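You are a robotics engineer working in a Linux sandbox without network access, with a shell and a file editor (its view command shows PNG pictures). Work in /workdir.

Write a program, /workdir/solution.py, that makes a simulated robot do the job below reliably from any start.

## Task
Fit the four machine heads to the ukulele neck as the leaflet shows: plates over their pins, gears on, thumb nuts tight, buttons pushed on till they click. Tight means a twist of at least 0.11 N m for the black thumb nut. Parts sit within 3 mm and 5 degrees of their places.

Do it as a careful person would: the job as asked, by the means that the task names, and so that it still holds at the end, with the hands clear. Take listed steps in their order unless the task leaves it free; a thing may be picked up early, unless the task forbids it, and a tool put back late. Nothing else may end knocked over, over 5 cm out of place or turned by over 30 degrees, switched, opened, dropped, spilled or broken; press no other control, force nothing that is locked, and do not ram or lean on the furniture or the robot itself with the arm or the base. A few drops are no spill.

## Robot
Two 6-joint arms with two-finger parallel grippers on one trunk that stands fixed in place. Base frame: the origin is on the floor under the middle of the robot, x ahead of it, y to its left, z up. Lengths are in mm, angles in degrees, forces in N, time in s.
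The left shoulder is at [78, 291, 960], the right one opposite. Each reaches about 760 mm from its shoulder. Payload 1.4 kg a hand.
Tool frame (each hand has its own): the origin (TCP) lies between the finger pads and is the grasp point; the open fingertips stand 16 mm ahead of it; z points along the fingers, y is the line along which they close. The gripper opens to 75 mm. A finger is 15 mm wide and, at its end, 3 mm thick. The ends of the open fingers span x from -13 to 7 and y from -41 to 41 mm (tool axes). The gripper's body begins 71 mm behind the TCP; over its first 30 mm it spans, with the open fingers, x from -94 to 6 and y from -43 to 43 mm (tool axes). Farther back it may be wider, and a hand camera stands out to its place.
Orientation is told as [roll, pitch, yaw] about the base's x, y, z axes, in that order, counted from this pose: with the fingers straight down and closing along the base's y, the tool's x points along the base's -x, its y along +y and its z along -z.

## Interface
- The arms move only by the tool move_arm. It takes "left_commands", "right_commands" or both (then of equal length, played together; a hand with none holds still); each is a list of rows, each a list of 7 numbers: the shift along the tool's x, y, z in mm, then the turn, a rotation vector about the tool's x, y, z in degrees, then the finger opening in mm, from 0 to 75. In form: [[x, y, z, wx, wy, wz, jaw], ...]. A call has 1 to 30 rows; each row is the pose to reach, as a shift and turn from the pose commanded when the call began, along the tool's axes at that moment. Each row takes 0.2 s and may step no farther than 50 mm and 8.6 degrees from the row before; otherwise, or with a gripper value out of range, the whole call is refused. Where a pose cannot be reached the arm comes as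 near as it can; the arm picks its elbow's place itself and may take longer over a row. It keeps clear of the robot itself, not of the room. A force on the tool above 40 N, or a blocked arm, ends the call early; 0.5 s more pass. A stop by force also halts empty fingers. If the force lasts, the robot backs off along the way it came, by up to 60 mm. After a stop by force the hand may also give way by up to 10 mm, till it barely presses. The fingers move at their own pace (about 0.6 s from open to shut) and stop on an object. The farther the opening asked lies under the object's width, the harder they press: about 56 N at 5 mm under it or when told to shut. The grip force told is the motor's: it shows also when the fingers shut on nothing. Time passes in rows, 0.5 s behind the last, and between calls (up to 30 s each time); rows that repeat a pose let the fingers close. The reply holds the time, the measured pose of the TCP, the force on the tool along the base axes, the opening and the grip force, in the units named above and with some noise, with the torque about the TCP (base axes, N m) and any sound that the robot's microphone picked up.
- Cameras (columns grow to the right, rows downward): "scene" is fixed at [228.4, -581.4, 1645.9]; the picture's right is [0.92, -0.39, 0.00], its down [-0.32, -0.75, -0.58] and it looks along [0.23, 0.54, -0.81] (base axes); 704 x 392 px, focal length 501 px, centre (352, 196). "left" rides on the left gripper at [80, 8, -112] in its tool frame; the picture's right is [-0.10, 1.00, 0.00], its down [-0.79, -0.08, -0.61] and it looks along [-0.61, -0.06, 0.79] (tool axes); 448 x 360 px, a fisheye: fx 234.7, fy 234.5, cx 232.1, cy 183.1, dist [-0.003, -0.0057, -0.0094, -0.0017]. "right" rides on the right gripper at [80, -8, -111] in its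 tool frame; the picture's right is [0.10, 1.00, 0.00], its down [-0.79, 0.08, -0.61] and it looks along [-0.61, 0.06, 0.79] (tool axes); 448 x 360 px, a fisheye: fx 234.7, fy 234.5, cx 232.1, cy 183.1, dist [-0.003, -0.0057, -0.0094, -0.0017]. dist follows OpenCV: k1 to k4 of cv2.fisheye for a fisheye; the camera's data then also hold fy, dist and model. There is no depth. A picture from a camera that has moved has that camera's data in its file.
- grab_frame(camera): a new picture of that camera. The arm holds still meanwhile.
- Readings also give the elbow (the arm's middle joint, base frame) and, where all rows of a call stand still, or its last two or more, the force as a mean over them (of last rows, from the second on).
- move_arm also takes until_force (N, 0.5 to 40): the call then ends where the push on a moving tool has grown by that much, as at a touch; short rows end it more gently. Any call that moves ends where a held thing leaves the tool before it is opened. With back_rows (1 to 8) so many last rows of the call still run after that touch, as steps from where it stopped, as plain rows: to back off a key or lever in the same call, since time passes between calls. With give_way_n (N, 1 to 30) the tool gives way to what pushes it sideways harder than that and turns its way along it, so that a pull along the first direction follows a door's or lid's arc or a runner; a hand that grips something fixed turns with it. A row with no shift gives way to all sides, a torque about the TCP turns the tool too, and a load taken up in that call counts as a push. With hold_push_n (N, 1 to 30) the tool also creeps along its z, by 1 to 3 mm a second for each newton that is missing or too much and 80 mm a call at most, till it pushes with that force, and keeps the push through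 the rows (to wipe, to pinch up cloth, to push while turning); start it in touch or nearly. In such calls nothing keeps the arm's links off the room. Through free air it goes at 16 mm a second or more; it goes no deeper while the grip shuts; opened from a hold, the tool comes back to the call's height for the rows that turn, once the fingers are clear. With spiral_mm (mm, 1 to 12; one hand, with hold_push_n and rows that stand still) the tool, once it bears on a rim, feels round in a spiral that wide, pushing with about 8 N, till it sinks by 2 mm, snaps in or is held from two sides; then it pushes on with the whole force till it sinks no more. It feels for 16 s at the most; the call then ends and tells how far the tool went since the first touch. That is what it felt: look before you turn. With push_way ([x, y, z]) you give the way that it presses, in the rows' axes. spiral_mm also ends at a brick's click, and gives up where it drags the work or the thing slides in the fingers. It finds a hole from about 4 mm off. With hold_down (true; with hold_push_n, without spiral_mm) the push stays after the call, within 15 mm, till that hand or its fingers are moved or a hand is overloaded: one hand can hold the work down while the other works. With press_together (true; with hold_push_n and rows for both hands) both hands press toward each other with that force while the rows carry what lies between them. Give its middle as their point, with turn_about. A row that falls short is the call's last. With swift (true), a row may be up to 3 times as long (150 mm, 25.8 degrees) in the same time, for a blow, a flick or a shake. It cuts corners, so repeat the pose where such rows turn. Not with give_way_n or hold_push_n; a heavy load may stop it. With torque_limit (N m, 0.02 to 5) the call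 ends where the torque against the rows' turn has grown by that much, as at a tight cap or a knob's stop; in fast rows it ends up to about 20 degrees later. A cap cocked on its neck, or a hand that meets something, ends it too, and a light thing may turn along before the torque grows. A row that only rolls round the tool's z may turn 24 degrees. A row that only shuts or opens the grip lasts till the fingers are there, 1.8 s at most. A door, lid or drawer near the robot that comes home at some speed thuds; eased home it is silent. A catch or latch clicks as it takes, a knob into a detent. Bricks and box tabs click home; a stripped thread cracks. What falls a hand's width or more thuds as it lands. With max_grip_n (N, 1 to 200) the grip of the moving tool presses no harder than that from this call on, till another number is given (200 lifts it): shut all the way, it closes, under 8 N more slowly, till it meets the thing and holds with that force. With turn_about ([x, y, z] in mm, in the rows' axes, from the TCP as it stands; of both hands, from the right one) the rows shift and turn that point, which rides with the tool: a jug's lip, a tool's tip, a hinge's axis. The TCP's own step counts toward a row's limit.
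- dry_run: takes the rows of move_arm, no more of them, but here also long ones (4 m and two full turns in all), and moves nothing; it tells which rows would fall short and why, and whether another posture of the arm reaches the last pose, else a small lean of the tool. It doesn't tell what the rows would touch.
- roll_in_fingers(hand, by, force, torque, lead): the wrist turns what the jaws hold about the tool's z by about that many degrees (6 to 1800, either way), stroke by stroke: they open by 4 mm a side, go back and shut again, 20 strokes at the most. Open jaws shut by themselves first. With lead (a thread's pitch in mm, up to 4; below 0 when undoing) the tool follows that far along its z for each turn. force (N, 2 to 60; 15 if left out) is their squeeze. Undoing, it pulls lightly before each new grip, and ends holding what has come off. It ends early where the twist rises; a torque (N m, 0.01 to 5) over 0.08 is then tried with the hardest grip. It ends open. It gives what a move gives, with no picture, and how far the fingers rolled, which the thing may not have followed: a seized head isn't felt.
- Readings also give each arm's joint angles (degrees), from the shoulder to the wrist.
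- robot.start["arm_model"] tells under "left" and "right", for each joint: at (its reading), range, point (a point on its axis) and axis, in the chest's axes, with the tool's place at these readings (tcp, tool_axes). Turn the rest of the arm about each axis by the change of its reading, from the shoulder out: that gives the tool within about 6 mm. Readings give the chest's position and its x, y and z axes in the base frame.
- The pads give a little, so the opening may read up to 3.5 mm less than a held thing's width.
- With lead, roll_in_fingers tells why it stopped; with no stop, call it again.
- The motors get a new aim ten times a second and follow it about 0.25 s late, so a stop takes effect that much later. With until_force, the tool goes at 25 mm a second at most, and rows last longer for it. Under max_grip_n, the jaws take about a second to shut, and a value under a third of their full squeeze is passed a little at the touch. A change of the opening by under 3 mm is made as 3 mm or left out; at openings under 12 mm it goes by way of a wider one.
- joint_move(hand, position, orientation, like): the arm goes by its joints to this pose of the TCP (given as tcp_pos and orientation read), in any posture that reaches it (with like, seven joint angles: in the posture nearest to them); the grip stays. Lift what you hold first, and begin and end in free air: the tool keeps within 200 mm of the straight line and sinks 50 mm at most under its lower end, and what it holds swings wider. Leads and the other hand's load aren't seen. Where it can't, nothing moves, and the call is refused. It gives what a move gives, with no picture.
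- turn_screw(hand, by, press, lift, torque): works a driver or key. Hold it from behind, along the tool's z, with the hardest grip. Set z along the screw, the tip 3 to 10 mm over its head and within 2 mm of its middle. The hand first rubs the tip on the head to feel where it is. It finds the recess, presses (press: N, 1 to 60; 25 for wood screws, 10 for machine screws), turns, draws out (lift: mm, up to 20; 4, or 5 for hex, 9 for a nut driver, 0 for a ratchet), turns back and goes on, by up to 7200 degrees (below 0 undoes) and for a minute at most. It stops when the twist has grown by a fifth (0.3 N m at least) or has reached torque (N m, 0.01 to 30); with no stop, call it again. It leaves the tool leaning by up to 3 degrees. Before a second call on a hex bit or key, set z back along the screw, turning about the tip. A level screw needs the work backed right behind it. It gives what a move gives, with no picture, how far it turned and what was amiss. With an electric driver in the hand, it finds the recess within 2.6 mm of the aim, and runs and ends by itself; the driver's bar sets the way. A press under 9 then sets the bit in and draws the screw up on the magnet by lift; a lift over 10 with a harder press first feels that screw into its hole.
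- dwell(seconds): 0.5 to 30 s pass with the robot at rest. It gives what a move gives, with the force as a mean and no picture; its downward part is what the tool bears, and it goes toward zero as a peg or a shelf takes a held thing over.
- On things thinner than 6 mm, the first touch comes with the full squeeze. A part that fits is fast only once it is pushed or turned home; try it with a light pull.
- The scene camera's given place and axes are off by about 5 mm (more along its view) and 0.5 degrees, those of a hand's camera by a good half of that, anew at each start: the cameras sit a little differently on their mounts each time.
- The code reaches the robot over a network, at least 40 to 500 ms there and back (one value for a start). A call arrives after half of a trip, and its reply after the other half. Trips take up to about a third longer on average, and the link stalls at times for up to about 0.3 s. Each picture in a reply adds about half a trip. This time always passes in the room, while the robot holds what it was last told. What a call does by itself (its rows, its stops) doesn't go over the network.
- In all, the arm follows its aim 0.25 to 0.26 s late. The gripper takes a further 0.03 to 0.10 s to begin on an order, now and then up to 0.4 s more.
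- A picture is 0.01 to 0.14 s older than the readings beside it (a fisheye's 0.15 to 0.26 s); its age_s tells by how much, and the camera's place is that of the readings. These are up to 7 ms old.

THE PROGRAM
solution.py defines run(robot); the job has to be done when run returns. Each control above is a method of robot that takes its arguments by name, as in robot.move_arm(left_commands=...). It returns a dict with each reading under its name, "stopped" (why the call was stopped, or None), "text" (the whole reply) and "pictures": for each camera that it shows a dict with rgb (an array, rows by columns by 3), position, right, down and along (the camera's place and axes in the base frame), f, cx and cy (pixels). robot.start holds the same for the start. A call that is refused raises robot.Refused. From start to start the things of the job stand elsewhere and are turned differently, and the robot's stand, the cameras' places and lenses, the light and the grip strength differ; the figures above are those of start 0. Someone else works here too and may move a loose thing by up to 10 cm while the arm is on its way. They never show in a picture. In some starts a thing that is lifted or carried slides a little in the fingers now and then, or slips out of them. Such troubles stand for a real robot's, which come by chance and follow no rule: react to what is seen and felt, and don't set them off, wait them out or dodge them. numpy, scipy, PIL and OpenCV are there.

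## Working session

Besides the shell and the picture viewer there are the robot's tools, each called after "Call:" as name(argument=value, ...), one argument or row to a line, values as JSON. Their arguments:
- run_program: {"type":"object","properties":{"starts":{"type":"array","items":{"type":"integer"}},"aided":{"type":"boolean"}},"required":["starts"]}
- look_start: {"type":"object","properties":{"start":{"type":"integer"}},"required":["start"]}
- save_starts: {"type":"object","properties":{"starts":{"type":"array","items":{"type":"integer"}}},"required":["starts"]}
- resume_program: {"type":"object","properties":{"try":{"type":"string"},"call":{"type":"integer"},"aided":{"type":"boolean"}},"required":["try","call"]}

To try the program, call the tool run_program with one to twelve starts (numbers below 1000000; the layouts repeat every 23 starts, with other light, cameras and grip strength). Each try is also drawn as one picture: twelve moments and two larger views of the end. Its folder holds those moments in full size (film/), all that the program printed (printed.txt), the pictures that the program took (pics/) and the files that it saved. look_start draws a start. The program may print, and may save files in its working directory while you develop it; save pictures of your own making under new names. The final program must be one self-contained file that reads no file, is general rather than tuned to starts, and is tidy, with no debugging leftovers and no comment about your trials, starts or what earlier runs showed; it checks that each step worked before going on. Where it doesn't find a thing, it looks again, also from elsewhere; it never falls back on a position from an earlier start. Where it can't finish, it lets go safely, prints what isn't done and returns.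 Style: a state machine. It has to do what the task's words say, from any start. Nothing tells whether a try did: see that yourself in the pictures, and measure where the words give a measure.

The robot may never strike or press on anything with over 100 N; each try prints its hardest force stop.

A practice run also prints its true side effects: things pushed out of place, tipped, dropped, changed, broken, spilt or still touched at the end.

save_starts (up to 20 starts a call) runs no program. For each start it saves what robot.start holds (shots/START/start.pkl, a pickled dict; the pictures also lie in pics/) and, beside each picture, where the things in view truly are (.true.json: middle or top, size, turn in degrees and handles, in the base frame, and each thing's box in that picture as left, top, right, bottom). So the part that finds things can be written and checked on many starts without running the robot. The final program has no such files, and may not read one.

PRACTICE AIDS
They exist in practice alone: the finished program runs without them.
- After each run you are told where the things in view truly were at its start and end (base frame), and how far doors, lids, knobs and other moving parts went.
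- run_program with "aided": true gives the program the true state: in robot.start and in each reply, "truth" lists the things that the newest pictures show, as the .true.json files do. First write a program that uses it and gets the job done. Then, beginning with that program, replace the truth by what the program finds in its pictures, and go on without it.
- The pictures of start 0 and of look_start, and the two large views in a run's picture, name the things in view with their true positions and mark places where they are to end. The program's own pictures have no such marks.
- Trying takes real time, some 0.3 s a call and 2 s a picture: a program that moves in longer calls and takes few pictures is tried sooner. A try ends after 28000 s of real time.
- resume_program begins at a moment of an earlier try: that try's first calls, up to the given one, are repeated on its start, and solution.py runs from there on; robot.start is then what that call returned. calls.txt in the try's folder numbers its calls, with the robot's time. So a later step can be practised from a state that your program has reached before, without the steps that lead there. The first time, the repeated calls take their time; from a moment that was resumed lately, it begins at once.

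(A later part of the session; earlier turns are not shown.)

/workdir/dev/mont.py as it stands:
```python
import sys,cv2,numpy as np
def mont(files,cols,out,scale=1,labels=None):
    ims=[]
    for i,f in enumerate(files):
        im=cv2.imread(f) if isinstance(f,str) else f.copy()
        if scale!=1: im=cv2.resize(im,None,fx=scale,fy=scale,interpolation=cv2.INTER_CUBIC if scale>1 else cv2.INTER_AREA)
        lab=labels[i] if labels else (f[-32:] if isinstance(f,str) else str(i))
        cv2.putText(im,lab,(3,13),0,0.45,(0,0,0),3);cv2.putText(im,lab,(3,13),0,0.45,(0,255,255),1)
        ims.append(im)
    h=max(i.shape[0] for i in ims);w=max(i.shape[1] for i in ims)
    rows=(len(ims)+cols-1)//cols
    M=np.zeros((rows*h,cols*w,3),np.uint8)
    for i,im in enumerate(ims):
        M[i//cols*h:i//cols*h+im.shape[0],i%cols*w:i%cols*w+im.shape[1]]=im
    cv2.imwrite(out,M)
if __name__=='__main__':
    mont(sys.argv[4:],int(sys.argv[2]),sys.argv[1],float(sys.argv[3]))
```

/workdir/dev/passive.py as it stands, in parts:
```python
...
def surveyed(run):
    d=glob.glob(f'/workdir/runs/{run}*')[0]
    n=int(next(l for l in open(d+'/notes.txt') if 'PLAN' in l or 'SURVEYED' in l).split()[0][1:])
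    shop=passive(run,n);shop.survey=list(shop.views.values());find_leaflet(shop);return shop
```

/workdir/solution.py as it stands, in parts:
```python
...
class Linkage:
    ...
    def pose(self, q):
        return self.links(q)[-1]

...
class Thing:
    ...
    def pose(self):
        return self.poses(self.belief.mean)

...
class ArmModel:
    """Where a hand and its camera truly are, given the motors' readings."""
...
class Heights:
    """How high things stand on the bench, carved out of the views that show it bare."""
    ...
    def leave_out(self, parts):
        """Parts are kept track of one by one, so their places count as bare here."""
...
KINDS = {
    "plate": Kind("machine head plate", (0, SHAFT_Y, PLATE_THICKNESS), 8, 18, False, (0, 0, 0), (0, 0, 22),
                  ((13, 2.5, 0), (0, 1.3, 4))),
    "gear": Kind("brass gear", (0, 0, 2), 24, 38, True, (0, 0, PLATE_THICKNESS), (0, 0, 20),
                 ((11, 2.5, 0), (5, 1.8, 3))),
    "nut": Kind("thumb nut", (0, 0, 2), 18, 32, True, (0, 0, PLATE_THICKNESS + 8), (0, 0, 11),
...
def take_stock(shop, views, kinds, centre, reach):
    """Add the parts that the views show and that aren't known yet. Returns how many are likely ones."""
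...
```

```bash
cd /workdir && cat dev/src/90_machine.py dev/hook.py dev/build.py dev/x_exp.py dev/x_survey.py; cat dev/lib.py dev/passive.py
```

```text
# --------------------------------------------------------------------------- the state machine

@dataclass
class Step:
    """One part to fit on one seat. Its part is the one that sits there so far."""
    kind: str
    seat: int
    part: Thing = None
    done: bool = False
    setbacks: int = 0


class Job:
    """Each state is a method that does one thing, checks it and returns the next state."""

    PATIENCE = 8

    def __init__(self, robot):
        self.shop = Shop(robot)
        self.steps = {(kind, seat): Step(kind, seat) for kind in KINDS for seat in range(len(SEATS))}
        self.step = self.part = self.plan = self.goal = self.arm = None
        self.mishaps = 0

    def run(self):
        state = self.survey
        while state is not None:
            note("STATE", state.__name__)  # dev
            try:
                state = state()
            except Trouble as trouble:
                print(f"{state.__name__}: {trouble}")
                note("TROUBLE", trouble)  # dev
                state = self.after_trouble(state)

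    def after_trouble(self, state):
        self.mishaps = self.mishaps + 1 if state in (self.survey, self.recover, self.finish) else 0
        if self.mishaps >= 3 or state == self.finish:
            return self.report if state == self.finish else self.finish
        if state == self.survey:
            return self.survey
        self.step.setbacks += 1
        return self.recover

    @property
    def home(self):
        """Where the present step's part belongs, in the neck's frame."""
        if self.step.kind == "button":
            return button_home(self.shop, self.steps["plate", self.step.seat].part)
        return SEATS[self.step.seat] @ frame(KINDS[self.step.kind].home)

    def is_due(self, step):
        below = list(KINDS)[:list(KINDS).index(step.kind)]
        return not step.done and step.setbacks < self.PATIENCE and all(self.steps[kind, step.seat].done for kind in below)

    # ---- finding

    def survey(self):
        shop = self.shop
        survey(shop)
        take_stock(shop, shop.survey, KINDS, shop.neck.pose[:3, 3], 480)
        note("SURVEYED", *[(part.kind, round(float(part.trust), 2), *part.middle[:2].round().tolist()) for part in shop.parts])  # dev
        return self.choose

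    def choose(self):
        shop = self.shop
        step = self.step = next((step for step in self.steps.values() if self.is_due(step)), None)
        if step is None:
            return self.finish
        self.part, self.goal = step.part, self.home
        if step.part is not None:
            return self.check
        lacking = sum(other.kind == step.kind and other.part is None for other in self.steps.values())
        loose = [part for part in shop.parts if part.kind == step.kind and part.parent is shop.bench and part.trust > 0.4]
        if not loose:
            return self.search
        likeliest = sorted(loose, key=lambda part: -part.trust)[:lacking]
        self.part = min(likeliest, key=lambda part: min(plan_move(shop, part, shop.neck.pose @ self.home, False).cost, 40) - 10 * part.trust)
        return self.approach

    def search(self):
        """No part of the kind is known any more: look over the whole bench again."""
        self.step.setbacks += 1
        if not look_round(self.shop, self.step.kind, self.shop.neck.pose[:3, 3], 480):
            self.step.setbacks += 2
            print(f"search: no {KINDS[self.step.kind].name} is to be seen")
        return self.choose

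    def approach(self):
        """Hover over the part and make sure of its kind and its pose."""
        shop, part = self.shop, self.part
        plan = self.plan = plan_move(shop, part, shop.neck.pose @ self.home, whim=self.step.setbacks)
        note("PLAN", part.kind, self.step.seat, part.middle, plan.grasp.arm.side, plan.grasp.turn, plan.grasp.tilt, plan.direct, plan.cost, plan.goal[:3, 3], yaw_of(plan.goal))  # dev
        if not np.isfinite(plan.cost):
            raise Trouble(f"no hand can take the {KINDS[part.kind].name}")
        arm, before = plan.grasp.arm, part.pose
        self.arm = arm
        shop.park(shop.other(arm))
        shop.travel(arm, raised(plan.grasp.pose(part.kind, part.pose), HOVER), KINDS[part.kind].opening)
        if part.parent is shop.bench and not confirm(shop, shop.look(arm), part):
            return self.find_again
        change = twist_of(inverse(before) @ part.pose)
        if np.linalg.norm(change[:3]) > 15 or abs(change[5]) > 12:
            self.step.setbacks += 0.25
            return self.approach if self.is_due(self.step) else self.choose
        return self.pick

    def find_again(self):
        """The part is not where it was: look round that place."""
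        place = self.part.middle
        self.step.setbacks += 0.5
        self.step.part = None
        if self.part.trust:
            self.shop.parts.remove(self.part)
        look_round(self.shop, self.step.kind, place, 130)
        return self.choose

    # ---- moving parts

    def pick(self):
        self.step.part = None
        pick(self.shop, self.part, self.plan.grasp)
        goal = self.plan.goal @ spin(2, self.plan.grasp.turn * KINDS[self.part.kind].is_round)
        if not self.plan.direct:
            self.goal = goal
            return self.restage
        self.goal = self.home @ spin(2, yaw_of(inverse(self.shop.neck.pose @ self.home) @ goal) * KINDS[self.part.kind].is_round)
        return self.bring

    def restage(self):
        """Lay the part down where it can be taken in a better way."""
        set_down(self.shop, self.arm, self.goal)
        self.step.setbacks += 0.5
        return self.approach

    def bring(self):
        shop, arm = self.shop, self.arm
        entry = self.goal @ frame(KINDS[self.part.kind].entry)
        shop.travel(arm, hand_for(arm, shop.neck.pose @ raised(entry, 12)))
        line_up(shop, arm, entry)
        return self.push_on if self.part.kind == "button" else self.put_on

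    # ---- fitting

    def put_on(self):
        for stage in KINDS[self.part.kind].stages:
            sink(self.shop, self.arm, self.goal, *stage)
        return self.release

    def push_on(self):
        pusher = ButtonPusher(self.shop, self.arm, self.steps["plate", self.step.seat].part)
        pusher.enter()
        pusher.push()
        self.goal = pusher.home
        return self.release

    def release(self):
        self.step.part = self.part
        let_go(self.shop, self.arm, self.shop.neck, KINDS[self.part.kind].opening - 3)
        return self.check

    def check(self):
        """See whether the part sits in its place; if it sits amiss, take it again."""
        shop, part, kind = self.shop, self.part, KINDS[self.part.kind]
        if not find_on_seat(shop, self.arm, part, raised(self.goal, kind.rest)):
            return self.find_again
        off = offset(shop, part, self.goal)
        note("AFTER", part.kind, off)  # dev
        if np.linalg.norm(off[:2]) > 2.5 or off[2] > kind.rest + 2 or np.linalg.norm(slack_of(part, off)[3:]) > 4.5:
            print(f"check: the {kind.name} sits amiss")
            self.step.setbacks += 1
            return self.approach
        if part.kind == "nut":
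            return self.tighten
        self.step.done = True
        return self.choose

    def tighten(self):
        shop, plate = self.shop, self.steps["plate", self.step.seat].part
        turner = NutTurner(shop, self.part, self.goal)
        self.arm = turner.arm
        turner.arrive()
        turner.run_down()
        if not any(turner.tighten() for _ in range(3)):
            raise Trouble("the thumb nut does not get tight")
        self.step.done = True
        plate.put(shop.neck, SEATS[self.step.seat], [0.4, 0.4, 0, 0, 0, 2])
        shop.measure(shop.look(self.arm), plate, 0.35)
        note("PLATE", offset(shop, plate, SEATS[self.step.seat]))  # dev
        return self.choose

    # ---- troubles and the end

    def recover(self):
        """Free the hand, and lay down or find again what it held."""
        shop, arm = self.shop, self.arm
        if arm is None:
            return self.choose
        if holds(arm):
            return self.put_back
        lost = arm.held is not None
        let_go(shop, arm, shop.bench, max(arm.gap, KINDS[self.step.kind].opening))
        return self.find_again if lost else self.choose

    def put_back(self):
        shop, arm, part = self.shop, self.arm, self.part
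        entry = self.goal @ frame(KINDS[part.kind].entry)
        if self.plan.direct and np.linalg.norm(offset(shop, part, self.goal)[:3]) < 25:
            arm.glide(hand_for(arm, shop.neck.pose @ entry))
        arm.glide(raised(arm.pose, 15), step=6)
        set_down(shop, arm, resting_place(shop, arm))
        return self.choose

    def finish(self):
        for arm in self.shop.arms:
            if holds(arm):
                set_down(self.shop, arm, resting_place(self.shop, arm))
            self.shop.park(arm)
        return self.report

    def report(self):
        undone = [f"{KINDS[step.kind].name} {step.seat + 1}" for step in self.steps.values() if not step.done]
        print("Not done: " + ", ".join(undone) if undone else "All four machine heads are fitted.")


def run(robot):
    Job(robot).run()
import pickle as _pickle, traceback as _tb, time as _time
_LOG=[];_NOTES=open('notes.txt','w')
def note(*a):
    print(f'[{len(_LOG)} t={_LOG[-1][2].get("t",0) if _LOG and _LOG[-1][2] else 0:.0f}]',*[np.round(x,2) if isinstance(x,(np.ndarray,float)) else x for x in a],file=_NOTES,flush=True)
def trace(tag,*a):
    if tag=='sight':
        name,tr,g,off,cov,sur,good=a
        if g.count>=8: note('  see',name,'ok' if good else 'NO',f'sup {g.support:.2f} n {g.count} sur {sur:.1f}',off)
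    else: note(tag,*a)
class _Rec:
    def __init__(s,r): s._r=r;s.start=r.start;s.Refused=r.Refused
    def __getattr__(s,name):
        def call(**k):
            try: out=getattr(s._r,name)(**k)
            except s._r.Refused as e:
                _LOG.append((name,k,{'refused':str(e)}));raise
            rec={a:b for a,b in out.items() if a!='pictures'}
            if out.get('pictures'): rec['pictures']={c:{a:b for a,b in p.items() if a!='rgb'} for c,p in out['pictures'].items()}
            if 't' not in rec and _LOG: rec['t']=_LOG[-1][2].get('t',0)
            _LOG.append((name,k,rec));return out
        return call
_run=run
def run(robot):
    np.set_printoptions(suppress=True,precision=2,linewidth=200)
    t0=_time.process_time()
    try: _run(_Rec(robot))
    finally:
        _pickle.dump((robot.start,_LOG),open('log.pkl','wb'))
        print(f'cpu {_time.process_time()-t0:.0f}')
import sys,glob,re
def source(extra=(),dev=True,upto='99'):
    s=''.join(open(f).read() for f in sorted(glob.glob('/workdir/dev/src/*.py')) if f.split('/')[-1][:2]<=upto)
    if not dev: return ''.join(l for l in s.splitlines(True) if not l.rstrip().endswith('# dev'))
    return s+''.join('\n\n'+open(f).read() for f in extra)
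if __name__=='__main__':
    a=sys.argv[1:]
    open('/workdir/solution.py','w').write(source(dev=False) if a==['final'] else source(a+['/workdir/dev/hook.py']))
_init=Job.__init__
def _i(s,robot):
    _init(s,robot);s.steps={k:v for k,v in s.steps.items() if k[1] in (1,2)}
Job.__init__=_i
_fin=Job.finish
def finish(s):
    st=s.steps['nut',2];shop=s.shop
    if st.done:
        s.step=st;t=NutTurner(shop,st.part,s.home);arm=t.arm;t.arrive()
        arm.glide(t.hands(t.arc[4],t.tilt));arm.set_jaw(20,0,0,0);h=float(t.arc[4]);h0=yaw_of(arm.pose@spin(1,180))
        def go(d,tag):
            nonlocal h
            h+=d;e=arm.send(t.postures(np.array([h]),press=1));note(tag,round(h-t.arc[4],1),'turned',wrap(yaw_of(arm.pose@spin(1,180))-h0),arm.torque,arm.model.lag[5],arm.gap,arm.reply.get('heard'),e);return e or arm.reply.get('heard')
        for k in range(14): go(2,'UNDO')
        for k in range(50):
            if go(-2,'REDO'): break
        let_go(shop,arm,None,29)
    return _fin(s)
Job.finish=finish
def run(robot):
    Job(robot).survey()
import sys,json,pickle,time,os,glob
sys.path.insert(0,'/workdir/dev')
from build import source
from mont import mont
_own=os.environ.get('SOL')
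if _own: exec(compile(open(glob.glob(f'/workdir/runs/{_own}*')[0]+'/solution.py').read().split('import pickle as _pickle')[0],'own.py','exec'))
else: exec(compile(source(),'solution.py','exec'))
np.set_printoptions(suppress=True,precision=2,linewidth=190)
def note(*a,**k): pass
def trace(*a,**k): pass
def overlay(rgb,uv,size=380,cols=None,half=None):
    m=(uv.min(0)+uv.max(0))/2;h=half or np.clip(np.ptp(uv,axis=0).max()/2+8,20,230);z=size/2/h
    M=np.array([[-z,0,size/2+z*m[0]],[0,-z,size/2+z*m[1]]]);im=cv2.warpAffine(np.ascontiguousarray(rgb[...,::-1]),M,(size,size),flags=cv2.INTER_CUBIC)
    for i,p in enumerate(uv@M[:,:2].T+M[:,2]):
        if cols is not False: cv2.circle(im,tuple((p*16).astype(int)),18,(0,255,0) if cols is None else cols[i],-1,cv2.LINE_AA,4)
    return im
def show(tr,pose,size=380,half=None,dots=True):
    P,N,M=tr.outline(pose)
    rgb=(255*(tr.picture.light/255)**(1/2.2)).round().astype(np.uint8)
    if len(P)<2: return cv2.resize(rgb[::-1,::-1,::-1],(size,size))
    uv,n=tr.pixels(pose,P,N);d,w=tr.picture.edges(uv,n,M,1.5)
    return overlay(rgb,uv,size,dots and [(0,255,0) if a>.3 and abs(b)<1.2 else (255,0,255) for a,b in zip(w,d)],half)
def sheet(ims,cols=5,path='/workdir/out/m.png'):
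    ims=list(ims)
    while len(ims)%cols and len(ims)>cols: ims.append(0*ims[0])
    cv2.imwrite(path,np.vstack([np.hstack(ims[i:i+cols]) for i in range(0,len(ims),cols)]))
def label(im,text):
    for k,t in enumerate(text.split('\n')): cv2.putText(im,t,(3,14+15*k),0,.45,(255,255,0),1,cv2.LINE_AA)
    return im
def cases(pattern='*',**want):
    return [c for f in sorted(glob.glob(f'/workdir/out/cases/{pattern}.pkl')) for c in pickle.load(open(f,'rb')) if all(c[k]==v for k,v in want.items())]
def case_tracker(c,shape):
    pic=Picture(dict(c['data'],rgb=cv2.imread(c['file'])[...,::-1].copy()),c['colour'])
    table=dict(SHAPES,NECK=NECK,LEAFLET=LEAFLET,PLATFORM=PLATFORM,fingers=finger_shape(round(c['gap'],1)))
    return Tracker(pic,shape,[(table[n],p) for n,p in c['screens']])
def plot(series,size=(250,230),title='',lim=None):
    "series: list of (x,y) arrays"
    im=np.full((size[1],size[0],3),40,np.uint8);X=np.concatenate([np.ravel(s[0]) for s in series]);Y=np.concatenate([np.ravel(s[1]) for s in series])
    lo,hi=(np.array([X.min(),Y.min()]),np.array([X.max(),Y.max()])) if lim is None else map(np.array,lim)
    f=lambda x,y:np.c_[10+(x-lo[0])/(hi[0]-lo[0]+1e-9)*(size[0]-20),size[1]-10-(y-lo[1])/(hi[1]-lo[1]+1e-9)*(size[1]-45)].astype(np.int32)
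    cv2.polylines(im,[f(np.array([lo[0],hi[0]]),np.zeros(2)),f(np.zeros(2),np.array([lo[1],hi[1]]))],False,(90,90,90))
    for (x,y),c in zip(series,itertools.cycle([(0,255,0),(0,160,255),(255,200,0),(255,0,255),(255,255,255),(0,0,255)])):
        p=f(np.asarray(x),np.asarray(y));cv2.polylines(im,[p],False,c,1,cv2.LINE_AA)
        for a in p: cv2.circle(im,tuple(map(int,a)),2,c,-1)
    cv2.rectangle(im,(0,0),size,(0,0,0),2)
    return label(im,f'{title}\nx {lo[0]:.1f}..{hi[0]:.1f} y {lo[1]:.2f}..{hi[1]:.2f}')
"rebuild the shop from any log, whatever the program decided"
from lib import *
import lib,glob
def passive(run,until=None,each=None,nsurvey=None):
    d=glob.glob(f'/workdir/runs/{run}*')[0];start,log=pickle.load(open(d+'/log.pkl','rb'))
    files=iter(sorted((f for f in glob.glob(d+'/pics/*.png') if '/000_' not in f),key=lambda f:int(f.split('/')[-1].split('_')[0])))
    class R:
        def grab_frame(s,camera): return s.next
    r=R();r.start=start;shop=Shop(r);shop.views={};first=[]
    for n,(name,k,rep) in enumerate(log[:until],1):
        if 'refused' in rep: continue
        if name=='move_arm':
            for arm in shop.arms:
                rows=k.get(arm.side+'_commands')
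                if rows:
                    ended=rep['stopped'] or any('out of reach' in key for key in rep)
                    arm.reply=rep;arm.aim=read_pose(rep,arm.side) if ended else arm.aim@twisted(np.array(rows[-1][:6]));arm.jaw=rows[-1][6]
                    arm.model.note(rep,arm.aim)
        elif name=='grab_frame':
            arm=shop.arms[SIDES.index(k['camera'])]
            r.next={'pictures':{arm.side:dict(rep['pictures'][arm.side],rgb=cv2.imread(next(files))[...,::-1].copy())}}
            v=shop.views[n]=shop.look(arm);v.arm=arm
            if shop.neck is None:
                shop.measure_fingers(v);first.append(v)
                if len(first)>=4 and len(first)%2==0:
                    merit,x,y,z,yaw=max(match_neck(first,z) for z in arm.linkage.foot[2]-np.arange(120,241,30))
                    if merit>.4:
                        shop.bench=Thing(shop.belief,"bench",None,None,flat(0,0,z-NECK_HEIGHT),[0,0,25,0,0,0])
                        shop.neck=Thing(shop.belief,"neck",NECK,shop.bench,flat(x,y,NECK_HEIGHT,yaw),[25,25,.2,.05,.05,5])
            if each: each(shop,n,v)
    return shop
def surveyed(run):
    d=glob.glob(f'/workdir/runs/{run}*')[0]
    n=int(next(l for l in open(d+'/notes.txt') if 'PLAN' in l or 'SURVEYED' in l).split()[0][1:])
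    shop=passive(run,n);shop.survey=list(shop.views.values());find_leaflet(shop);return shop
```

```bash
cd /workdir && ls shots/1 shots/1/pics && python3 -c "
import json
d=json.load(open('shots/1/pics/000_scene.true.json'))
print(type(d)); 
for t in (d if isinstance(d,list) else d.get('things',d)): print(t)
" | cut -c1-220; ls runs/023_start1; grep SURVEYED runs/023_start1/notes.txt; ls runs | sed 's/_.*//' | uniq -c | tail -20; ls dev out | head -100
```

```text
shots/1:
pics
start.pkl

shots/1/pics:
000_left.json
000_left.png
000_left.true.json
000_right.json
000_right.png
000_right.true.json
000_scene.json
000_scene.png
000_scene.true.json
<class 'dict'>
{'name': 'machine head', 'centre': [412.0, -130.0, 746.0], 'size': [44.0, 13.0, 56.0], 'yaw': -90.0, 'tilt': 90, 'foot_top_z': [740.0, 753.0], 'box': [442, 192, 465, 219]}
{'name': 'brass gear', 'centre': [562.0, 227.0, 744.0], 'size': [24.0, 23.0, 8.0], 'yaw': -78.0, 'tilt': 0, 'foot_top_z': [740.0, 748.0], 'box': [273, 137, 286, 149]}
{'name': 'machine head', 'centre': [420.0, -196.0, 746.0], 'size': [44.0, 13.0, 56.0], 'yaw': -102.0, 'tilt': 90, 'foot_top_z': [740.0, 753.0], 'box': [475, 186, 498, 215]}
{'name': 'brass gear', 'centre': [571.0, 93.0, 744.0], 'size': [24.0, 23.0, 8.0], 'yaw': -58.0, 'tilt': 0, 'foot_top_z': [740.0, 748.0], 'box': [337, 130, 349, 143]}
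{'name': 'machine head', 'centre': [441.0, -275.0, 746.0], 'size': [44.0, 13.0, 56.0], 'yaw': -81.0, 'tilt': 90, 'foot_top_z': [740.0, 753.0], 'box': [509, 178, 522, 194]}
{'name': 'brass gear', 'centre': [427.0, 6.0, 744.0], 'size': [24.0, 23.0, 8.0], 'yaw': 170.0, 'tilt': 0, 'foot_top_z': [740.0, 748.0], 'box': [381, 195, 394, 208]}
{'name': 'machine head', 'centre': [357.0, -274.0, 746.0], 'size': [44.0, 13.0, 56.0], 'yaw': -125.0, 'tilt': 90, 'foot_top_z': [740.0, 753.0], 'box': [517, 213, 544, 246]}
{'name': 'brass gear', 'centre': [368.0, 173.0, 744.0], 'size': [24.0, 23.0, 8.0], 'yaw': 155.0, 'tilt': 0, 'foot_top_z': [740.0, 748.0], 'box': [300, 226, 313, 239]}
{'name': 'black thumb nut', 'centre': [475.0, 136.0, 745.0], 'size': [18.0, 18.0, 10.0], 'yaw': 70.0, 'tilt': 0, 'foot_top_z': [740.0, 750.0], 'box': [319, 176, 328, 185]}
{'name': 'tuning button', 'centre': [488.0, 10.0, 744.0], 'size': [27.0, 9.0, 27.0], 'yaw': -81.0, 'tilt': 90, 'foot_top_z': [740.0, 749.0], 'box': [377, 165, 391, 180]}
{'name': 'black thumb nut', 'centre': [473.0, 91.0, 745.0], 'size': [18.0, 18.0, 10.0], 'yaw': -13.0, 'tilt': 0, 'foot_top_z': [740.0, 750.0], 'box': [341, 176, 349, 186]}
{'name': 'tuning button', 'centre': [360.0, 75.0, 744.0], 'size': [27.0, 9.0, 27.0], 'yaw': -127.0, 'tilt': 90, 'foot_top_z': [740.0, 749.0], 'box': [347, 227, 361, 242]}
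{'name': 'black thumb nut', 'centre': [424.0, -70.0, 745.0], 'size': [18.0, 18.0, 10.0], 'yaw': 70.0, 'tilt': 0, 'foot_top_z': [740.0, 750.0], 'box': [420, 197, 429, 206]}
{'name': 'tuning button', 'centre': [473.0, -53.0, 744.0], 'size': [27.0, 9.0, 27.0], 'yaw': -91.0, 'tilt': 90, 'foot_top_z': [740.0, 749.0], 'box': [407, 172, 421, 185]}
{'name': 'black thumb nut', 'centre': [338.0, -71.0, 745.0], 'size': [18.0, 18.0, 10.0], 'yaw': 168.0, 'tilt': 0, 'foot_top_z': [740.0, 750.0], 'box': [423, 238, 432, 247]}
{'name': 'tuning button', 'centre': [353.0, -138.0, 744.0], 'size': [27.0, 9.0, 27.0], 'yaw': -92.0, 'tilt': 90, 'foot_top_z': [740.0, 749.0], 'box': [453, 227, 467, 241]}
calls.txt
film
film.png
log.pkl
notes.txt
pics
printed.txt
solution.py
[54 t=143] SURVEYED ('nut', 1.0, 489.0, 92.0) ('nut', 1.0, 355.0, -74.0) ('button', 1.0, 376.0, 75.0) ('button', 1.0, 369.0, -141.0) ('button', 0.99, 504.0, 12.0) ('nut', 0.98, 440.0, -70.0) ('nut', 0.98, 490.0, 139.0) ('button', 0.97, 488.0, -52.0) ('gear', 0.92, 575.0, 230.0) ('gear', 0.91, 383.0, 175.0) ('gear', 0.9, 585.0, 96.0) ('gear', 0.83, 444.0, 7.0) ('plate', 0.81, 373.0, -278.0) ('plate', 0.77, 438.0, -197.0) ('plate', 0.74, 457.0, -278.0) ('plate', 0.73, 429.0, -133.0) ('nut', 0.71, 865.0, -48.0) ('button', 0.57, 856.0, -1.0) ('button', 0.52, 815.0, -16.0) ('nut', 0.51, 416.0, 293.0) ('button', 0.48, 521.0, 234.0) ('button', 0.46, 521.0, 293.0) ('button', 0.41, 443.0, -115.0) ('button', 0.4, 467.0, 295.0) ('plate', 0.37, 578.0, -439.0) ('button', 0.35, 718.0, 33.0) ('button', 0.33, 881.0, -15.0) ('plate', 0.3, 849.0, -419.0)
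      1 003
      1 005
      2 006
      1 007
      1 008
      1 009
      2 010
      1 011
      3 012
      2 013
      1 014
      1 015
      1 016
      1 017
      1 018
      1 019
      6 020
      4 021
      2 022
     12 023
dev:
base.py
build.py
cal.py
cases.py
ed.py
fake.py
geo.py
hook.py
lib.py
mont.py
passive.py
pics.py
replay.py
src
t1.py
t2.py
t3.py
t4.py
t5.py
t6.py
v.py
x_all.py
x_dith.py
x_exp.py
x_fit.py
x_nut.py
x_push.py
x_ramp.py
x_servo.py
x_survey.py

out:
008_start19.pkl
009_start16.pkl
cases
m.png
m1.png
m2.png
```

```bash
cd /workdir && cat > dev/cache.py <<'EOF'
"cache surveyed shops: python3 dev/cache.py RUN..."
from passive import *
import lib,sys
for run in sys.argv[1:]:
    t=time.time()
    shop=surveyed(run);shop.heights=Heights(shop);shop.heights.leave_out([])
    take_stock(shop,shop.survey,KINDS,shop.neck.pose[:3,3],480)
    start=int(run.split('start')[1])
    state=dict(start=shop.robot.start,mean=shop.belief.mean,
        arms={(a.side,n):shop.belief.mean[shop.belief.blocks[a.side,n]] for a in shop.arms for n in ArmModel.DOUBTS},
        bench=shop.bench.pose,neck=shop.neck.pose,leaflet=shop.leaflet.pose,parts=[(p.kind,p.pose,p.trust) for p in shop.parts],
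        heights={k:v for k,v in shop.heights.__dict__.items()})
    pickle.dump(state,open(f'/workdir/out/shops/{start%23}.pkl','wb'));print(run,time.time()-t,flush=True)
EOF
mkdir -p out/shops; (python3 dev/cache.py 020_start0 020_start3 020_start5 020_start7 020_start10 020_start14 021_start16 023_start1 023_start2 023_start4 > out/c1.txt 2>&1 &) ; (python3 dev/cache.py 023_start6 023_start8 023_start9 023_start11 023_start12 023_start13 023_start15 023_start17 023_start18 > out/c2.txt 2>&1 &) ; tail -5 solution.py; grep -n "def run" -A2 solution.py
```

```text
    t0=_time.process_time()
    try: _run(_Rec(robot))
    finally:
        _pickle.dump((robot.start,_LOG),open('log.pkl','wb'))
        print(f'cpu {_time.process_time()-t0:.0f}')
1784:    def run_down(self):
1785-        """Turn until the nut bears on the gear."""
1786-        for count in range(36):
--
1912:    def run(self):
1913-        state = self.survey
1914-        while state is not None:
--
2113:def run(robot):
2114-    Job(robot).run()
2115-
--
2117:def run(robot):
2118-    Job(robot).survey()
2119-
--
2143:def run(robot):
2144-    np.set_printoptions(suppress=True,precision=2,linewidth=200)
2145-    t0=_time.process_time()
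```

Call:
run_program(
  starts=[19,20,21,22],
  aided=true,
)

```text
start 19: the program ran to its end; ended at 175 s after 59 calls; force stops 0; side effects: none; picture: runs/024_start19/film.png
truly, at the start (base frame, mm): machine head middle [323.0, -178.0, 746.0], turned -82.0 degrees; brass gear middle [412.0, 90.0, 744.0], turned -113.0 degrees; machine head middle [323.0, -253.0, 746.0], turned -98.0 degrees; brass gear middle [214.0, -155.0, 744.0], turned -109.0 degrees; machine head middle [276.0, -319.0, 746.0], turned -95.0 degrees; brass gear middle [513.0, -129.0, 744.0], turned -168.0 degrees; machine head middle [333.0, -395.0, 746.0], turned -84.0 degrees; brass gear middle [348.0, -41.0, 744.0], turned -107.0 degrees; black thumb nut middle [341.0, 26.0, 745.0], turned -152.0 degrees; tuning button middle [355.0, 80.0, 744.0], turned -70.0 degrees; black thumb nut middle [305.0, 108.0, 745.0], turned -61.0 degrees; tuning button middle [276.0, 23.0, 744.0], turned -108.0 degrees; black thumb nut middle [372.0, -113.0, 745.0], turned 151.0 degrees; tuning button middle [271.0, -33.0, 744.0], turned -85.0 degrees; black thumb nut middle [516.0, 94.0, 745.0], turned 51.0 degrees; tuning button middle [268.0, -97.0, 744.0], turned -68.0 degrees
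truly, at the end (base frame, mm): machine head middle [323.0, -178.0, 746.0], turned -82.0 degrees; brass gear middle [412.0, 90.0, 744.0], turned -113.0 degrees; brass gear middle [214.0, -155.0, 744.0], turned -109.0 degrees; brass gear middle [513.0, -129.0, 744.0], turned -168.0 degrees; machine head middle [333.0, -395.0, 746.0], turned -84.0 degrees; brass gear middle [348.0, -41.0, 744.0], turned -107.0 degrees; black thumb nut middle [341.0, 26.0, 745.0], turned -152.0 degrees; tuning button middle [355.0, 80.0, 744.0], turned -70.0 degrees; black thumb nut middle [305.0, 108.0, 745.0], turned -61.0 degrees; tuning button middle [276.0, 23.0, 744.0], turned -108.0 degrees; black thumb nut middle [372.0, -113.0, 745.0], turned 151.0 degrees; tuning button middle [271.0, -33.0, 744.0], turned -85.0 degrees; black thumb nut middle [516.0, 94.0, 745.0], turned 51.0 degrees; tuning button middle [268.0, -97.0, 744.0], turned -68.0 degrees; amplifier knob middle [406.0, 180.0, 748.0], turned -140.0 degrees; valve shield middle [510.0, 180.0, 773.0], turned -90.0 degrees
cpu 32

start 20: the program ran to its end; ended at 171 s after 58 calls; force stops 0; side effects: none; picture: runs/024_start20/film.png
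truly, at the start (base frame, mm): machine head middle [384.0, -126.0, 746.0], turned -86.0 degrees; brass gear middle [390.0, 188.0, 744.0], turned -108.0 degrees; machine head middle [478.0, -191.0, 746.0], turned -94.0 degrees; brass gear middle [758.0, 90.0, 744.0], turned -164.0 degrees; machine head middle [365.0, -240.0, 746.0], turned -86.0 degrees; brass gear middle [649.0, 90.0, 744.0], turned 59.0 degrees; machine head middle [398.0, -333.0, 746.0], turned -64.0 degrees; brass gear middle [605.0, 42.0, 744.0], turned -174.0 degrees; black thumb nut middle [561.0, 81.0, 745.0], turned -10.0 degrees; tuning button middle [494.0, 121.0, 744.0], turned -108.0 degrees; black thumb nut middle [326.0, 64.0, 745.0], turned -3.0 degrees; tuning button middle [484.0, 57.0, 744.0], turned -124.0 degrees; black thumb nut middle [413.0, -187.0, 745.0], turned -139.0 degrees; tuning button middle [422.0, 15.0, 744.0], turned -71.0 degrees; black thumb nut middle [775.0, 136.0, 745.0], turned 170.0 degrees; tuning button middle [483.0, -77.0, 744.0], turned -70.0 degrees
truly, at the end (base frame, mm): machine head middle [384.0, -126.0, 746.0], turned -86.0 degrees; brass gear middle [390.0, 188.0, 744.0], turned -108.0 degrees; machine head middle [478.0, -191.0, 746.0], turned -94.0 degrees; brass gear middle [758.0, 90.0, 744.0], turned -164.0 degrees; machine head middle [365.0, -240.0, 746.0], turned -86.0 degrees; brass gear middle [649.0, 90.0, 744.0], turned 59.0 degrees; machine head middle [398.0, -333.0, 746.0], turned -64.0 degrees; brass gear middle [605.0, 42.0, 744.0], turned -174.0 degrees; black thumb nut middle [561.0, 81.0, 745.0], turned -10.0 degrees; tuning button middle [494.0, 121.0, 744.0], turned -108.0 degrees; black thumb nut middle [326.0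, 64.0, 745.0], turned -3.0 degrees; tuning button middle [484.0, 57.0, 744.0], turned -124.0 degrees; black thumb nut middle [413.0, -187.0, 745.0], turned -139.0 degrees; tuning button middle [422.0, 15.0, 744.0], turned -71.0 degrees; black thumb nut middle [775.0, 136.0, 745.0], turned 170.0 degrees; tuning button middle [483.0, -77.0, 744.0], turned -70.0 degrees
cpu 32

start 21: the program ran to its end; ended at 154 s after 54 calls; force stops 0; side effects: none; picture: runs/024_start21/film.png
truly, at the start (base frame, mm): machine head middle [412.0, -129.0, 746.0], turned -84.0 degrees; machine head middle [436.0, -210.0, 746.0], turned -99.0 degrees; brass gear middle [551.0, 82.0, 744.0], turned 9.0 degrees; machine head middle [458.0, -282.0, 746.0], turned -101.0 degrees; brass gear middle [434.0, -1.0, 744.0], turned -155.0 degrees; machine head middle [421.0, -351.0, 746.0], turned -101.0 degrees; brass gear middle [326.0, -198.0, 744.0], turned 170.0 degrees; black thumb nut middle [495.0, -117.0, 745.0], turned 31.0 degrees; tuning button middle [456.0, 161.0, 744.0], turned -48.0 degrees; black thumb nut middle [498.0, -184.0, 745.0], turned 40.0 degrees; tuning button middle [446.0, -65.0, 744.0], turned -128.0 degrees; black thumb nut middle [651.0, 137.0, 745.0], turned -46.0 degrees; tuning button middle [387.0, -16.0, 744.0], turned -80.0 degrees; black thumb nut middle [433.0, 55.0, 745.0], turned -2.0 degrees; tuning button middle [335.0, -105.0, 744.0], turned -77.0 degrees; lamp jewel middle [402.0, 230.0, 751.0], turned -90.0 degrees
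truly, at the end (base frame, mm): machine head middle [412.0, -129.0, 746.0], turned -84.0 degrees; brass gear middle [595.0, -116.0, 744.0], turned 84.0 degrees; machine head middle [436.0, -210.0, 746.0], turned -99.0 degrees; brass gear middle [551.0, 82.0, 744.0], turned 9.0 degrees; machine head middle [458.0, -282.0, 746.0], turned -101.0 degrees; brass gear middle [434.0, -1.0, 744.0], turned -155.0 degrees; machine head middle [421.0, -351.0, 746.0], turned -101.0 degrees; brass gear middle [326.0, -198.0, 744.0], turned 170.0 degrees; black thumb nut middle [495.0, -117.0, 745.0], turned 31.0 degrees; tuning button middle [456.0, 161.0, 744.0], turned -48.0 degrees; black thumb nut middle [498.0, -184.0, 745.0], turned 40.0 degrees; tuning button middle [446.0, -65.0, 744.0], turned -128.0 degrees; black thumb nut middle [651.0, 137.0, 745.0], turned -46.0 degrees; tuning button middle [387.0, -16.0, 744.0], turned -80.0 degrees; black thumb nut middle [433.0, 55.0, 745.0], turned -2.0 degrees; tuning button middle [335.0, -105.0, 744.0], turned -77.0 degrees
cpu 31

start 22: the program ran to its end; ended at 140 s after 51 calls; force stops 0; side effects: none; picture: runs/024_start22/film.png
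truly, at the start (base frame, mm): machine head middle [458.0, -124.0, 746.0], turned -91.0 degrees; brass gear middle [585.0, 116.0, 744.0], turned 160.0 degrees; machine head middle [399.0, -213.0, 746.0], turned -97.0 degrees; brass gear middle [590.0, 179.0, 744.0], turned -148.0 degrees; machine head middle [475.0, -219.0, 746.0], turned -92.0 degrees; brass gear middle [444.0, -59.0, 744.0], turned -72.0 degrees; machine head middle [466.0, -312.0, 746.0], turned -109.0 degrees; brass gear middle [329.0, 72.0, 744.0], turned -88.0 degrees; black thumb nut middle [490.0, 104.0, 745.0], turned 68.0 degrees; tuning button middle [479.0, 156.0, 744.0], turned -99.0 degrees; black thumb nut middle [363.0, -136.0, 745.0], turned -82.0 degrees; tuning button middle [433.0, 88.0, 744.0], turned -95.0 degrees; black thumb nut middle [315.0, 178.0, 745.0], turned -154.0 degrees; tuning button middle [455.0, 5.0, 744.0], turned -116.0 degrees; black thumb nut middle [475.0, 56.0, 745.0], turned -22.0 degrees; tuning button middle [388.0, 11.0, 744.0], turned -78.0 degrees
truly, at the end (base frame, mm): machine head middle [458.0, -124.0, 746.0], turned -91.0 degrees; brass gear middle [585.0, 116.0, 744.0], turned 160.0 degrees; machine head middle [399.0, -213.0, 746.0], turned -97.0 degrees; brass gear middle [590.0, 179.0, 744.0], turned -148.0 degrees; machine head middle [475.0, -219.0, 746.0], turned -92.0 degrees; brass gear middle [444.0, -59.0, 744.0], turned -72.0 degrees; machine head middle [466.0, -312.0, 746.0], turned -109.0 degrees; brass gear middle [329.0, 72.0, 744.0], turned -88.0 degrees; black thumb nut middle [490.0, 104.0, 745.0], turned 68.0 degrees; tuning button middle [479.0, 156.0, 744.0], turned -99.0 degrees; black thumb nut middle [363.0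, -136.0, 745.0], turned -82.0 degrees; tuning button middle [433.0, 88.0, 744.0], turned -95.0 degrees; black thumb nut middle [315.0, 178.0, 745.0], turned -154.0 degrees; tuning button middle [455.0, 5.0, 744.0], turned -116.0 degrees; black thumb nut middle [475.0, 56.0, 745.0], turned -22.0 degrees; tuning button middle [388.0, 11.0, 744.0], turned -78.0 degrees
cpu 30
```

```bash
cd /workdir && sleep 60; cat out/c1.txt out/c2.txt; (python3 dev/cache.py 024_start19 024_start20 > out/c3.txt 2>&1 &) ; python3 dev/cache.py 024_start21 024_start22; ls out/shops
```

```text
Traceback (most recent call last):
  File "/workdir/dev/cache.py", line 6, in <module>
    shop=surveyed(run);shop.heights=Heights(shop);shop.heights.leave_out([])
  File "/workdir/dev/passive.py", line 34, in surveyed
    n=int(next(l for l in open(d+'/notes.txt') if 'PLAN' in l or 'SURVEYED' in l).split()[0][1:])
                          ~~~~^^^^^^^^^^^^^^^^
FileNotFoundError: [Errno 2] No such file or directory: '/workdir/runs/020_start0/notes.txt'
023_start6 32.99133849143982
023_start8 31.454041481018066
023_start9 71.31423425674438
023_start11 48.27327919006348
023_start12 28.26123332977295
024_start21 101.78049397468567
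024_start22 99.20562696456909
11.pkl
12.pkl
13.pkl
15.pkl
19.pkl
21.pkl
22.pkl
6.pkl
8.pkl
9.pkl
```

```bash
cd /workdir && ls runs/020_start0 runs/020_start3 runs/021_start0 runs/022_start0; head -c 600 runs/020_start3/printed.txt; cat out/c2.txt out/c3.txt; uptime
```

```text
runs/020_start0:
calls.txt
film
film.png
pics
printed.txt
solution.py

runs/020_start3:
calls.txt
film
film.png
pics
printed.txt
solution.py

runs/021_start0:
calls.txt
film
film.png
log.pkl
notes.txt
pics
printed.txt
solution.py

runs/022_start0:
calls.txt
film
film.png
log.pkl
notes.txt
pics
printed.txt
solution.py
begin 1280.7985372543335 2
move 17.49114990234375 39.2
pics 3.6799159049987793
end 1301.9696578979492
023_start6 32.99133849143982
023_start8 31.454041481018066
023_start9 71.31423425674438
023_start11 48.27327919006348
023_start12 28.26123332977295
023_start13 33.65326261520386
023_start15 99.48329830169678
023_start17 99.16895914077759
024_start19 107.61734080314636
024_start20 100.92237567901611
 13:57:21 up  4:11,  0 users,  load average: 6.54, 5.87, 3.94
```

```bash
cd /workdir && export OMP_NUM_THREADS=1 OPENBLAS_NUM_THREADS=1; (python3 dev/cache.py 021_start0 021_start5 021_start14 021_start16 > out/c1.txt 2>&1 &) ; (python3 dev/cache.py 023_start1 023_start2 023_start4 > out/c3.txt 2>&1 &); sleep 1; sed -i '1i import os;os.environ.setdefault("OMP_NUM_THREADS","1");os.environ.setdefault("OPENBLAS_NUM_THREADS","1")' dev/lib.py; head -3 dev/lib.py
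```

```text
import os;os.environ.setdefault("OMP_NUM_THREADS","1");os.environ.setdefault("OPENBLAS_NUM_THREADS","1")
import sys,json,pickle,time,os,glob
sys.path.insert(0,'/workdir/dev')
```

Call:
run_program(
  starts=[3,7,10],
  aided=true,
)

```text
start 3: the program ran to its end; ended at 161 s after 56 calls; force stops 0; side effects: none; picture: runs/025_start3/film.png
truly, at the start (base frame, mm): machine head middle [406.0, -42.0, 746.0], turned -55.0 degrees; brass gear middle [400.0, 129.0, 744.0], turned 0.0 degrees; machine head middle [376.0, -141.0, 746.0], turned -90.0 degrees; brass gear middle [558.0, 210.0, 744.0], turned -89.0 degrees; machine head middle [384.0, -223.0, 746.0], turned -87.0 degrees; brass gear middle [390.0, 210.0, 744.0], turned -102.0 degrees; machine head middle [422.0, -307.0, 746.0], turned -124.0 degrees; brass gear middle [624.0, 241.0, 744.0], turned 13.0 degrees; black thumb nut middle [329.0, 214.0, 745.0], turned 167.0 degrees; tuning button middle [300.0, 161.0, 744.0], turned -77.0 degrees; black thumb nut middle [507.0, 192.0, 745.0], turned 100.0 degrees; tuning button middle [286.0, 101.0, 744.0], turned -103.0 degrees; black thumb nut middle [386.0, 39.0, 745.0], turned -121.0 degrees; tuning button middle [277.0, 16.0, 744.0], turned -83.0 degrees; black thumb nut middle [453.0, -133.0, 745.0], turned -9.0 degrees; tuning button middle [281.0, -68.0, 744.0], turned -82.0 degrees
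truly, at the end (base frame, mm): machine head middle [406.0, -42.0, 746.0], turned -55.0 degrees; brass gear middle [400.0, 129.0, 744.0], turned 0.0 degrees; machine head middle [376.0, -141.0, 746.0], turned -90.0 degrees; brass gear middle [558.0, 210.0, 744.0], turned -89.0 degrees; machine head middle [384.0, -223.0, 746.0], turned -87.0 degrees; brass gear middle [390.0, 210.0, 744.0], turned -102.0 degrees; machine head middle [422.0, -307.0, 746.0], turned -124.0 degrees; brass gear middle [624.0, 241.0, 744.0], turned 13.0 degrees; black thumb nut middle [329.0, 214.0, 745.0], turned 167.0 degrees; tuning button middle [300.0, 161.0, 744.0], turned -77.0 degrees; black thumb nut middle [507.0, 192.0, 745.0], turned 100.0 degrees; tuning button middle [286.0, 101.0, 744.0], turned -103.0 degrees; black thumb nut middle [386.0, 39.0, 745.0], turned -121.0 degrees; tuning button middle [277.0, 16.0, 744.0], turned -83.0 degrees; black thumb nut middle [453.0, -133.0, 745.0], turned -9.0 degrees; tuning button middle [281.0, -68.0, 744.0], turned -82.0 degrees
cpu 34

start 7: the program ran to its end; ended at 157 s after 55 calls; force stops 0; side effects: none; picture: runs/025_start7/film.png
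truly, at the start (base frame, mm): machine head middle [407.0, -15.0, 746.0], turned -102.0 degrees; brass gear middle [416.0, 140.0, 744.0], turned 178.0 degrees; machine head middle [422.0, -114.0, 746.0], turned -68.0 degrees; brass gear middle [350.0, 223.0, 744.0], turned 5.0 degrees; machine head middle [340.0, -208.0, 746.0], turned -71.0 degrees; brass gear middle [294.0, -139.0, 744.0], turned 179.0 degrees; machine head middle [422.0, -204.0, 746.0], turned -70.0 degrees; brass gear middle [499.0, 211.0, 744.0], turned 116.0 degrees; black thumb nut middle [294.0, -71.0, 745.0], turned 105.0 degrees; tuning button middle [351.0, 166.0, 744.0], turned -85.0 degrees; black thumb nut middle [283.0, 132.0, 745.0], turned 178.0 degrees; tuning button middle [436.0, 51.0, 744.0], turned -116.0 degrees; black thumb nut middle [414.0, 195.0, 745.0], turned -43.0 degrees; tuning button middle [362.0, 96.0, 744.0], turned -82.0 degrees; black thumb nut middle [390.0, 42.0, 745.0], turned 57.0 degrees; tuning button middle [302.0, -26.0, 744.0], turned -63.0 degrees
truly, at the end (base frame, mm): machine head middle [407.0, -15.0, 746.0], turned -102.0 degrees; brass gear middle [416.0, 140.0, 744.0], turned 178.0 degrees; machine head middle [422.0, -114.0, 746.0], turned -68.0 degrees; brass gear middle [350.0, 223.0, 744.0], turned 5.0 degrees; machine head middle [340.0, -208.0, 746.0], turned -71.0 degrees; brass gear middle [294.0, -139.0, 744.0], turned 179.0 degrees; machine head middle [422.0, -204.0, 746.0], turned -70.0 degrees; brass gear middle [499.0, 211.0, 744.0], turned 116.0 degrees; black thumb nut middle [294.0, -71.0, 745.0], turned 105.0 degrees; tuning button middle [351.0, 166.0, 744.0], turned -85.0 degrees; black thumb nut middle [283.0,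 132.0, 745.0], turned 178.0 degrees; tuning button middle [436.0, 51.0, 744.0], turned -116.0 degrees; black thumb nut middle [414.0, 195.0, 745.0], turned -43.0 degrees; tuning button middle [362.0, 96.0, 744.0], turned -82.0 degrees; black thumb nut middle [390.0, 42.0, 745.0], turned 57.0 degrees; tuning button middle [302.0, -26.0, 744.0], turned -63.0 degrees
cpu 36

start 10: the program ran to its end; ended at 148 s after 55 calls; force stops 0; side effects: none; picture: runs/025_start10/film.png
truly, at the start (base frame, mm): machine head middle [381.0, -74.0, 746.0], turned -85.0 degrees; brass gear middle [378.0, 227.0, 744.0], turned 140.0 degrees; machine head middle [419.0, -157.0, 746.0], turned -93.0 degrees; brass gear middle [278.0, 124.0, 744.0], turned 178.0 degrees; machine head middle [337.0, -181.0, 746.0], turned -77.0 degrees; brass gear middle [403.0, -9.0, 744.0], turned 122.0 degrees; machine head middle [386.0, -350.0, 746.0], turned -133.0 degrees; brass gear middle [410.0, 99.0, 744.0], turned 14.0 degrees; black thumb nut middle [455.0, -86.0, 745.0], turned -65.0 degrees; tuning button middle [453.0, 195.0, 744.0], turned -109.0 degrees; black thumb nut middle [579.0, 199.0, 745.0], turned -13.0 degrees; tuning button middle [341.0, 144.0, 744.0], turned -112.0 degrees; black thumb nut middle [304.0, 209.0, 745.0], turned 130.0 degrees; tuning button middle [317.0, -68.0, 744.0], turned -66.0 degrees; black thumb nut middle [399.0, 154.0, 745.0], turned -34.0 degrees; tuning button middle [318.0, 7.0, 744.0], turned -59.0 degrees
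truly, at the end (base frame, mm): machine head middle [381.0, -74.0, 746.0], turned -85.0 degrees; brass gear middle [378.0, 227.0, 744.0], turned 140.0 degrees; machine head middle [419.0, -157.0, 746.0], turned -93.0 degrees; brass gear middle [278.0, 124.0, 744.0], turned 178.0 degrees; machine head middle [337.0, -181.0, 746.0], turned -77.0 degrees; brass gear middle [403.0, -9.0, 744.0], turned 122.0 degrees; machine head middle [386.0, -350.0, 746.0], turned -133.0 degrees; brass gear middle [410.0, 99.0, 744.0], turned 14.0 degrees; black thumb nut middle [455.0, -86.0, 745.0], turned -65.0 degrees; tuning button middle [453.0, 195.0, 744.0], turned -109.0 degrees; black thumb nut middle [579.0, 199.0, 745.0], turned -13.0 degrees; tuning button middle [341.0, 144.0, 744.0], turned -112.0 degrees; tuning button middle [317.0, -68.0, 744.0], turned -66.0 degrees; black thumb nut middle [399.0, 154.0, 745.0], turned -34.0 degrees; tuning button middle [318.0, 7.0, 744.0], turned -59.0 degrees; spare white pickup middle [250.0, -650.0, 969.0], turned -160.0 degrees
cpu 35
```

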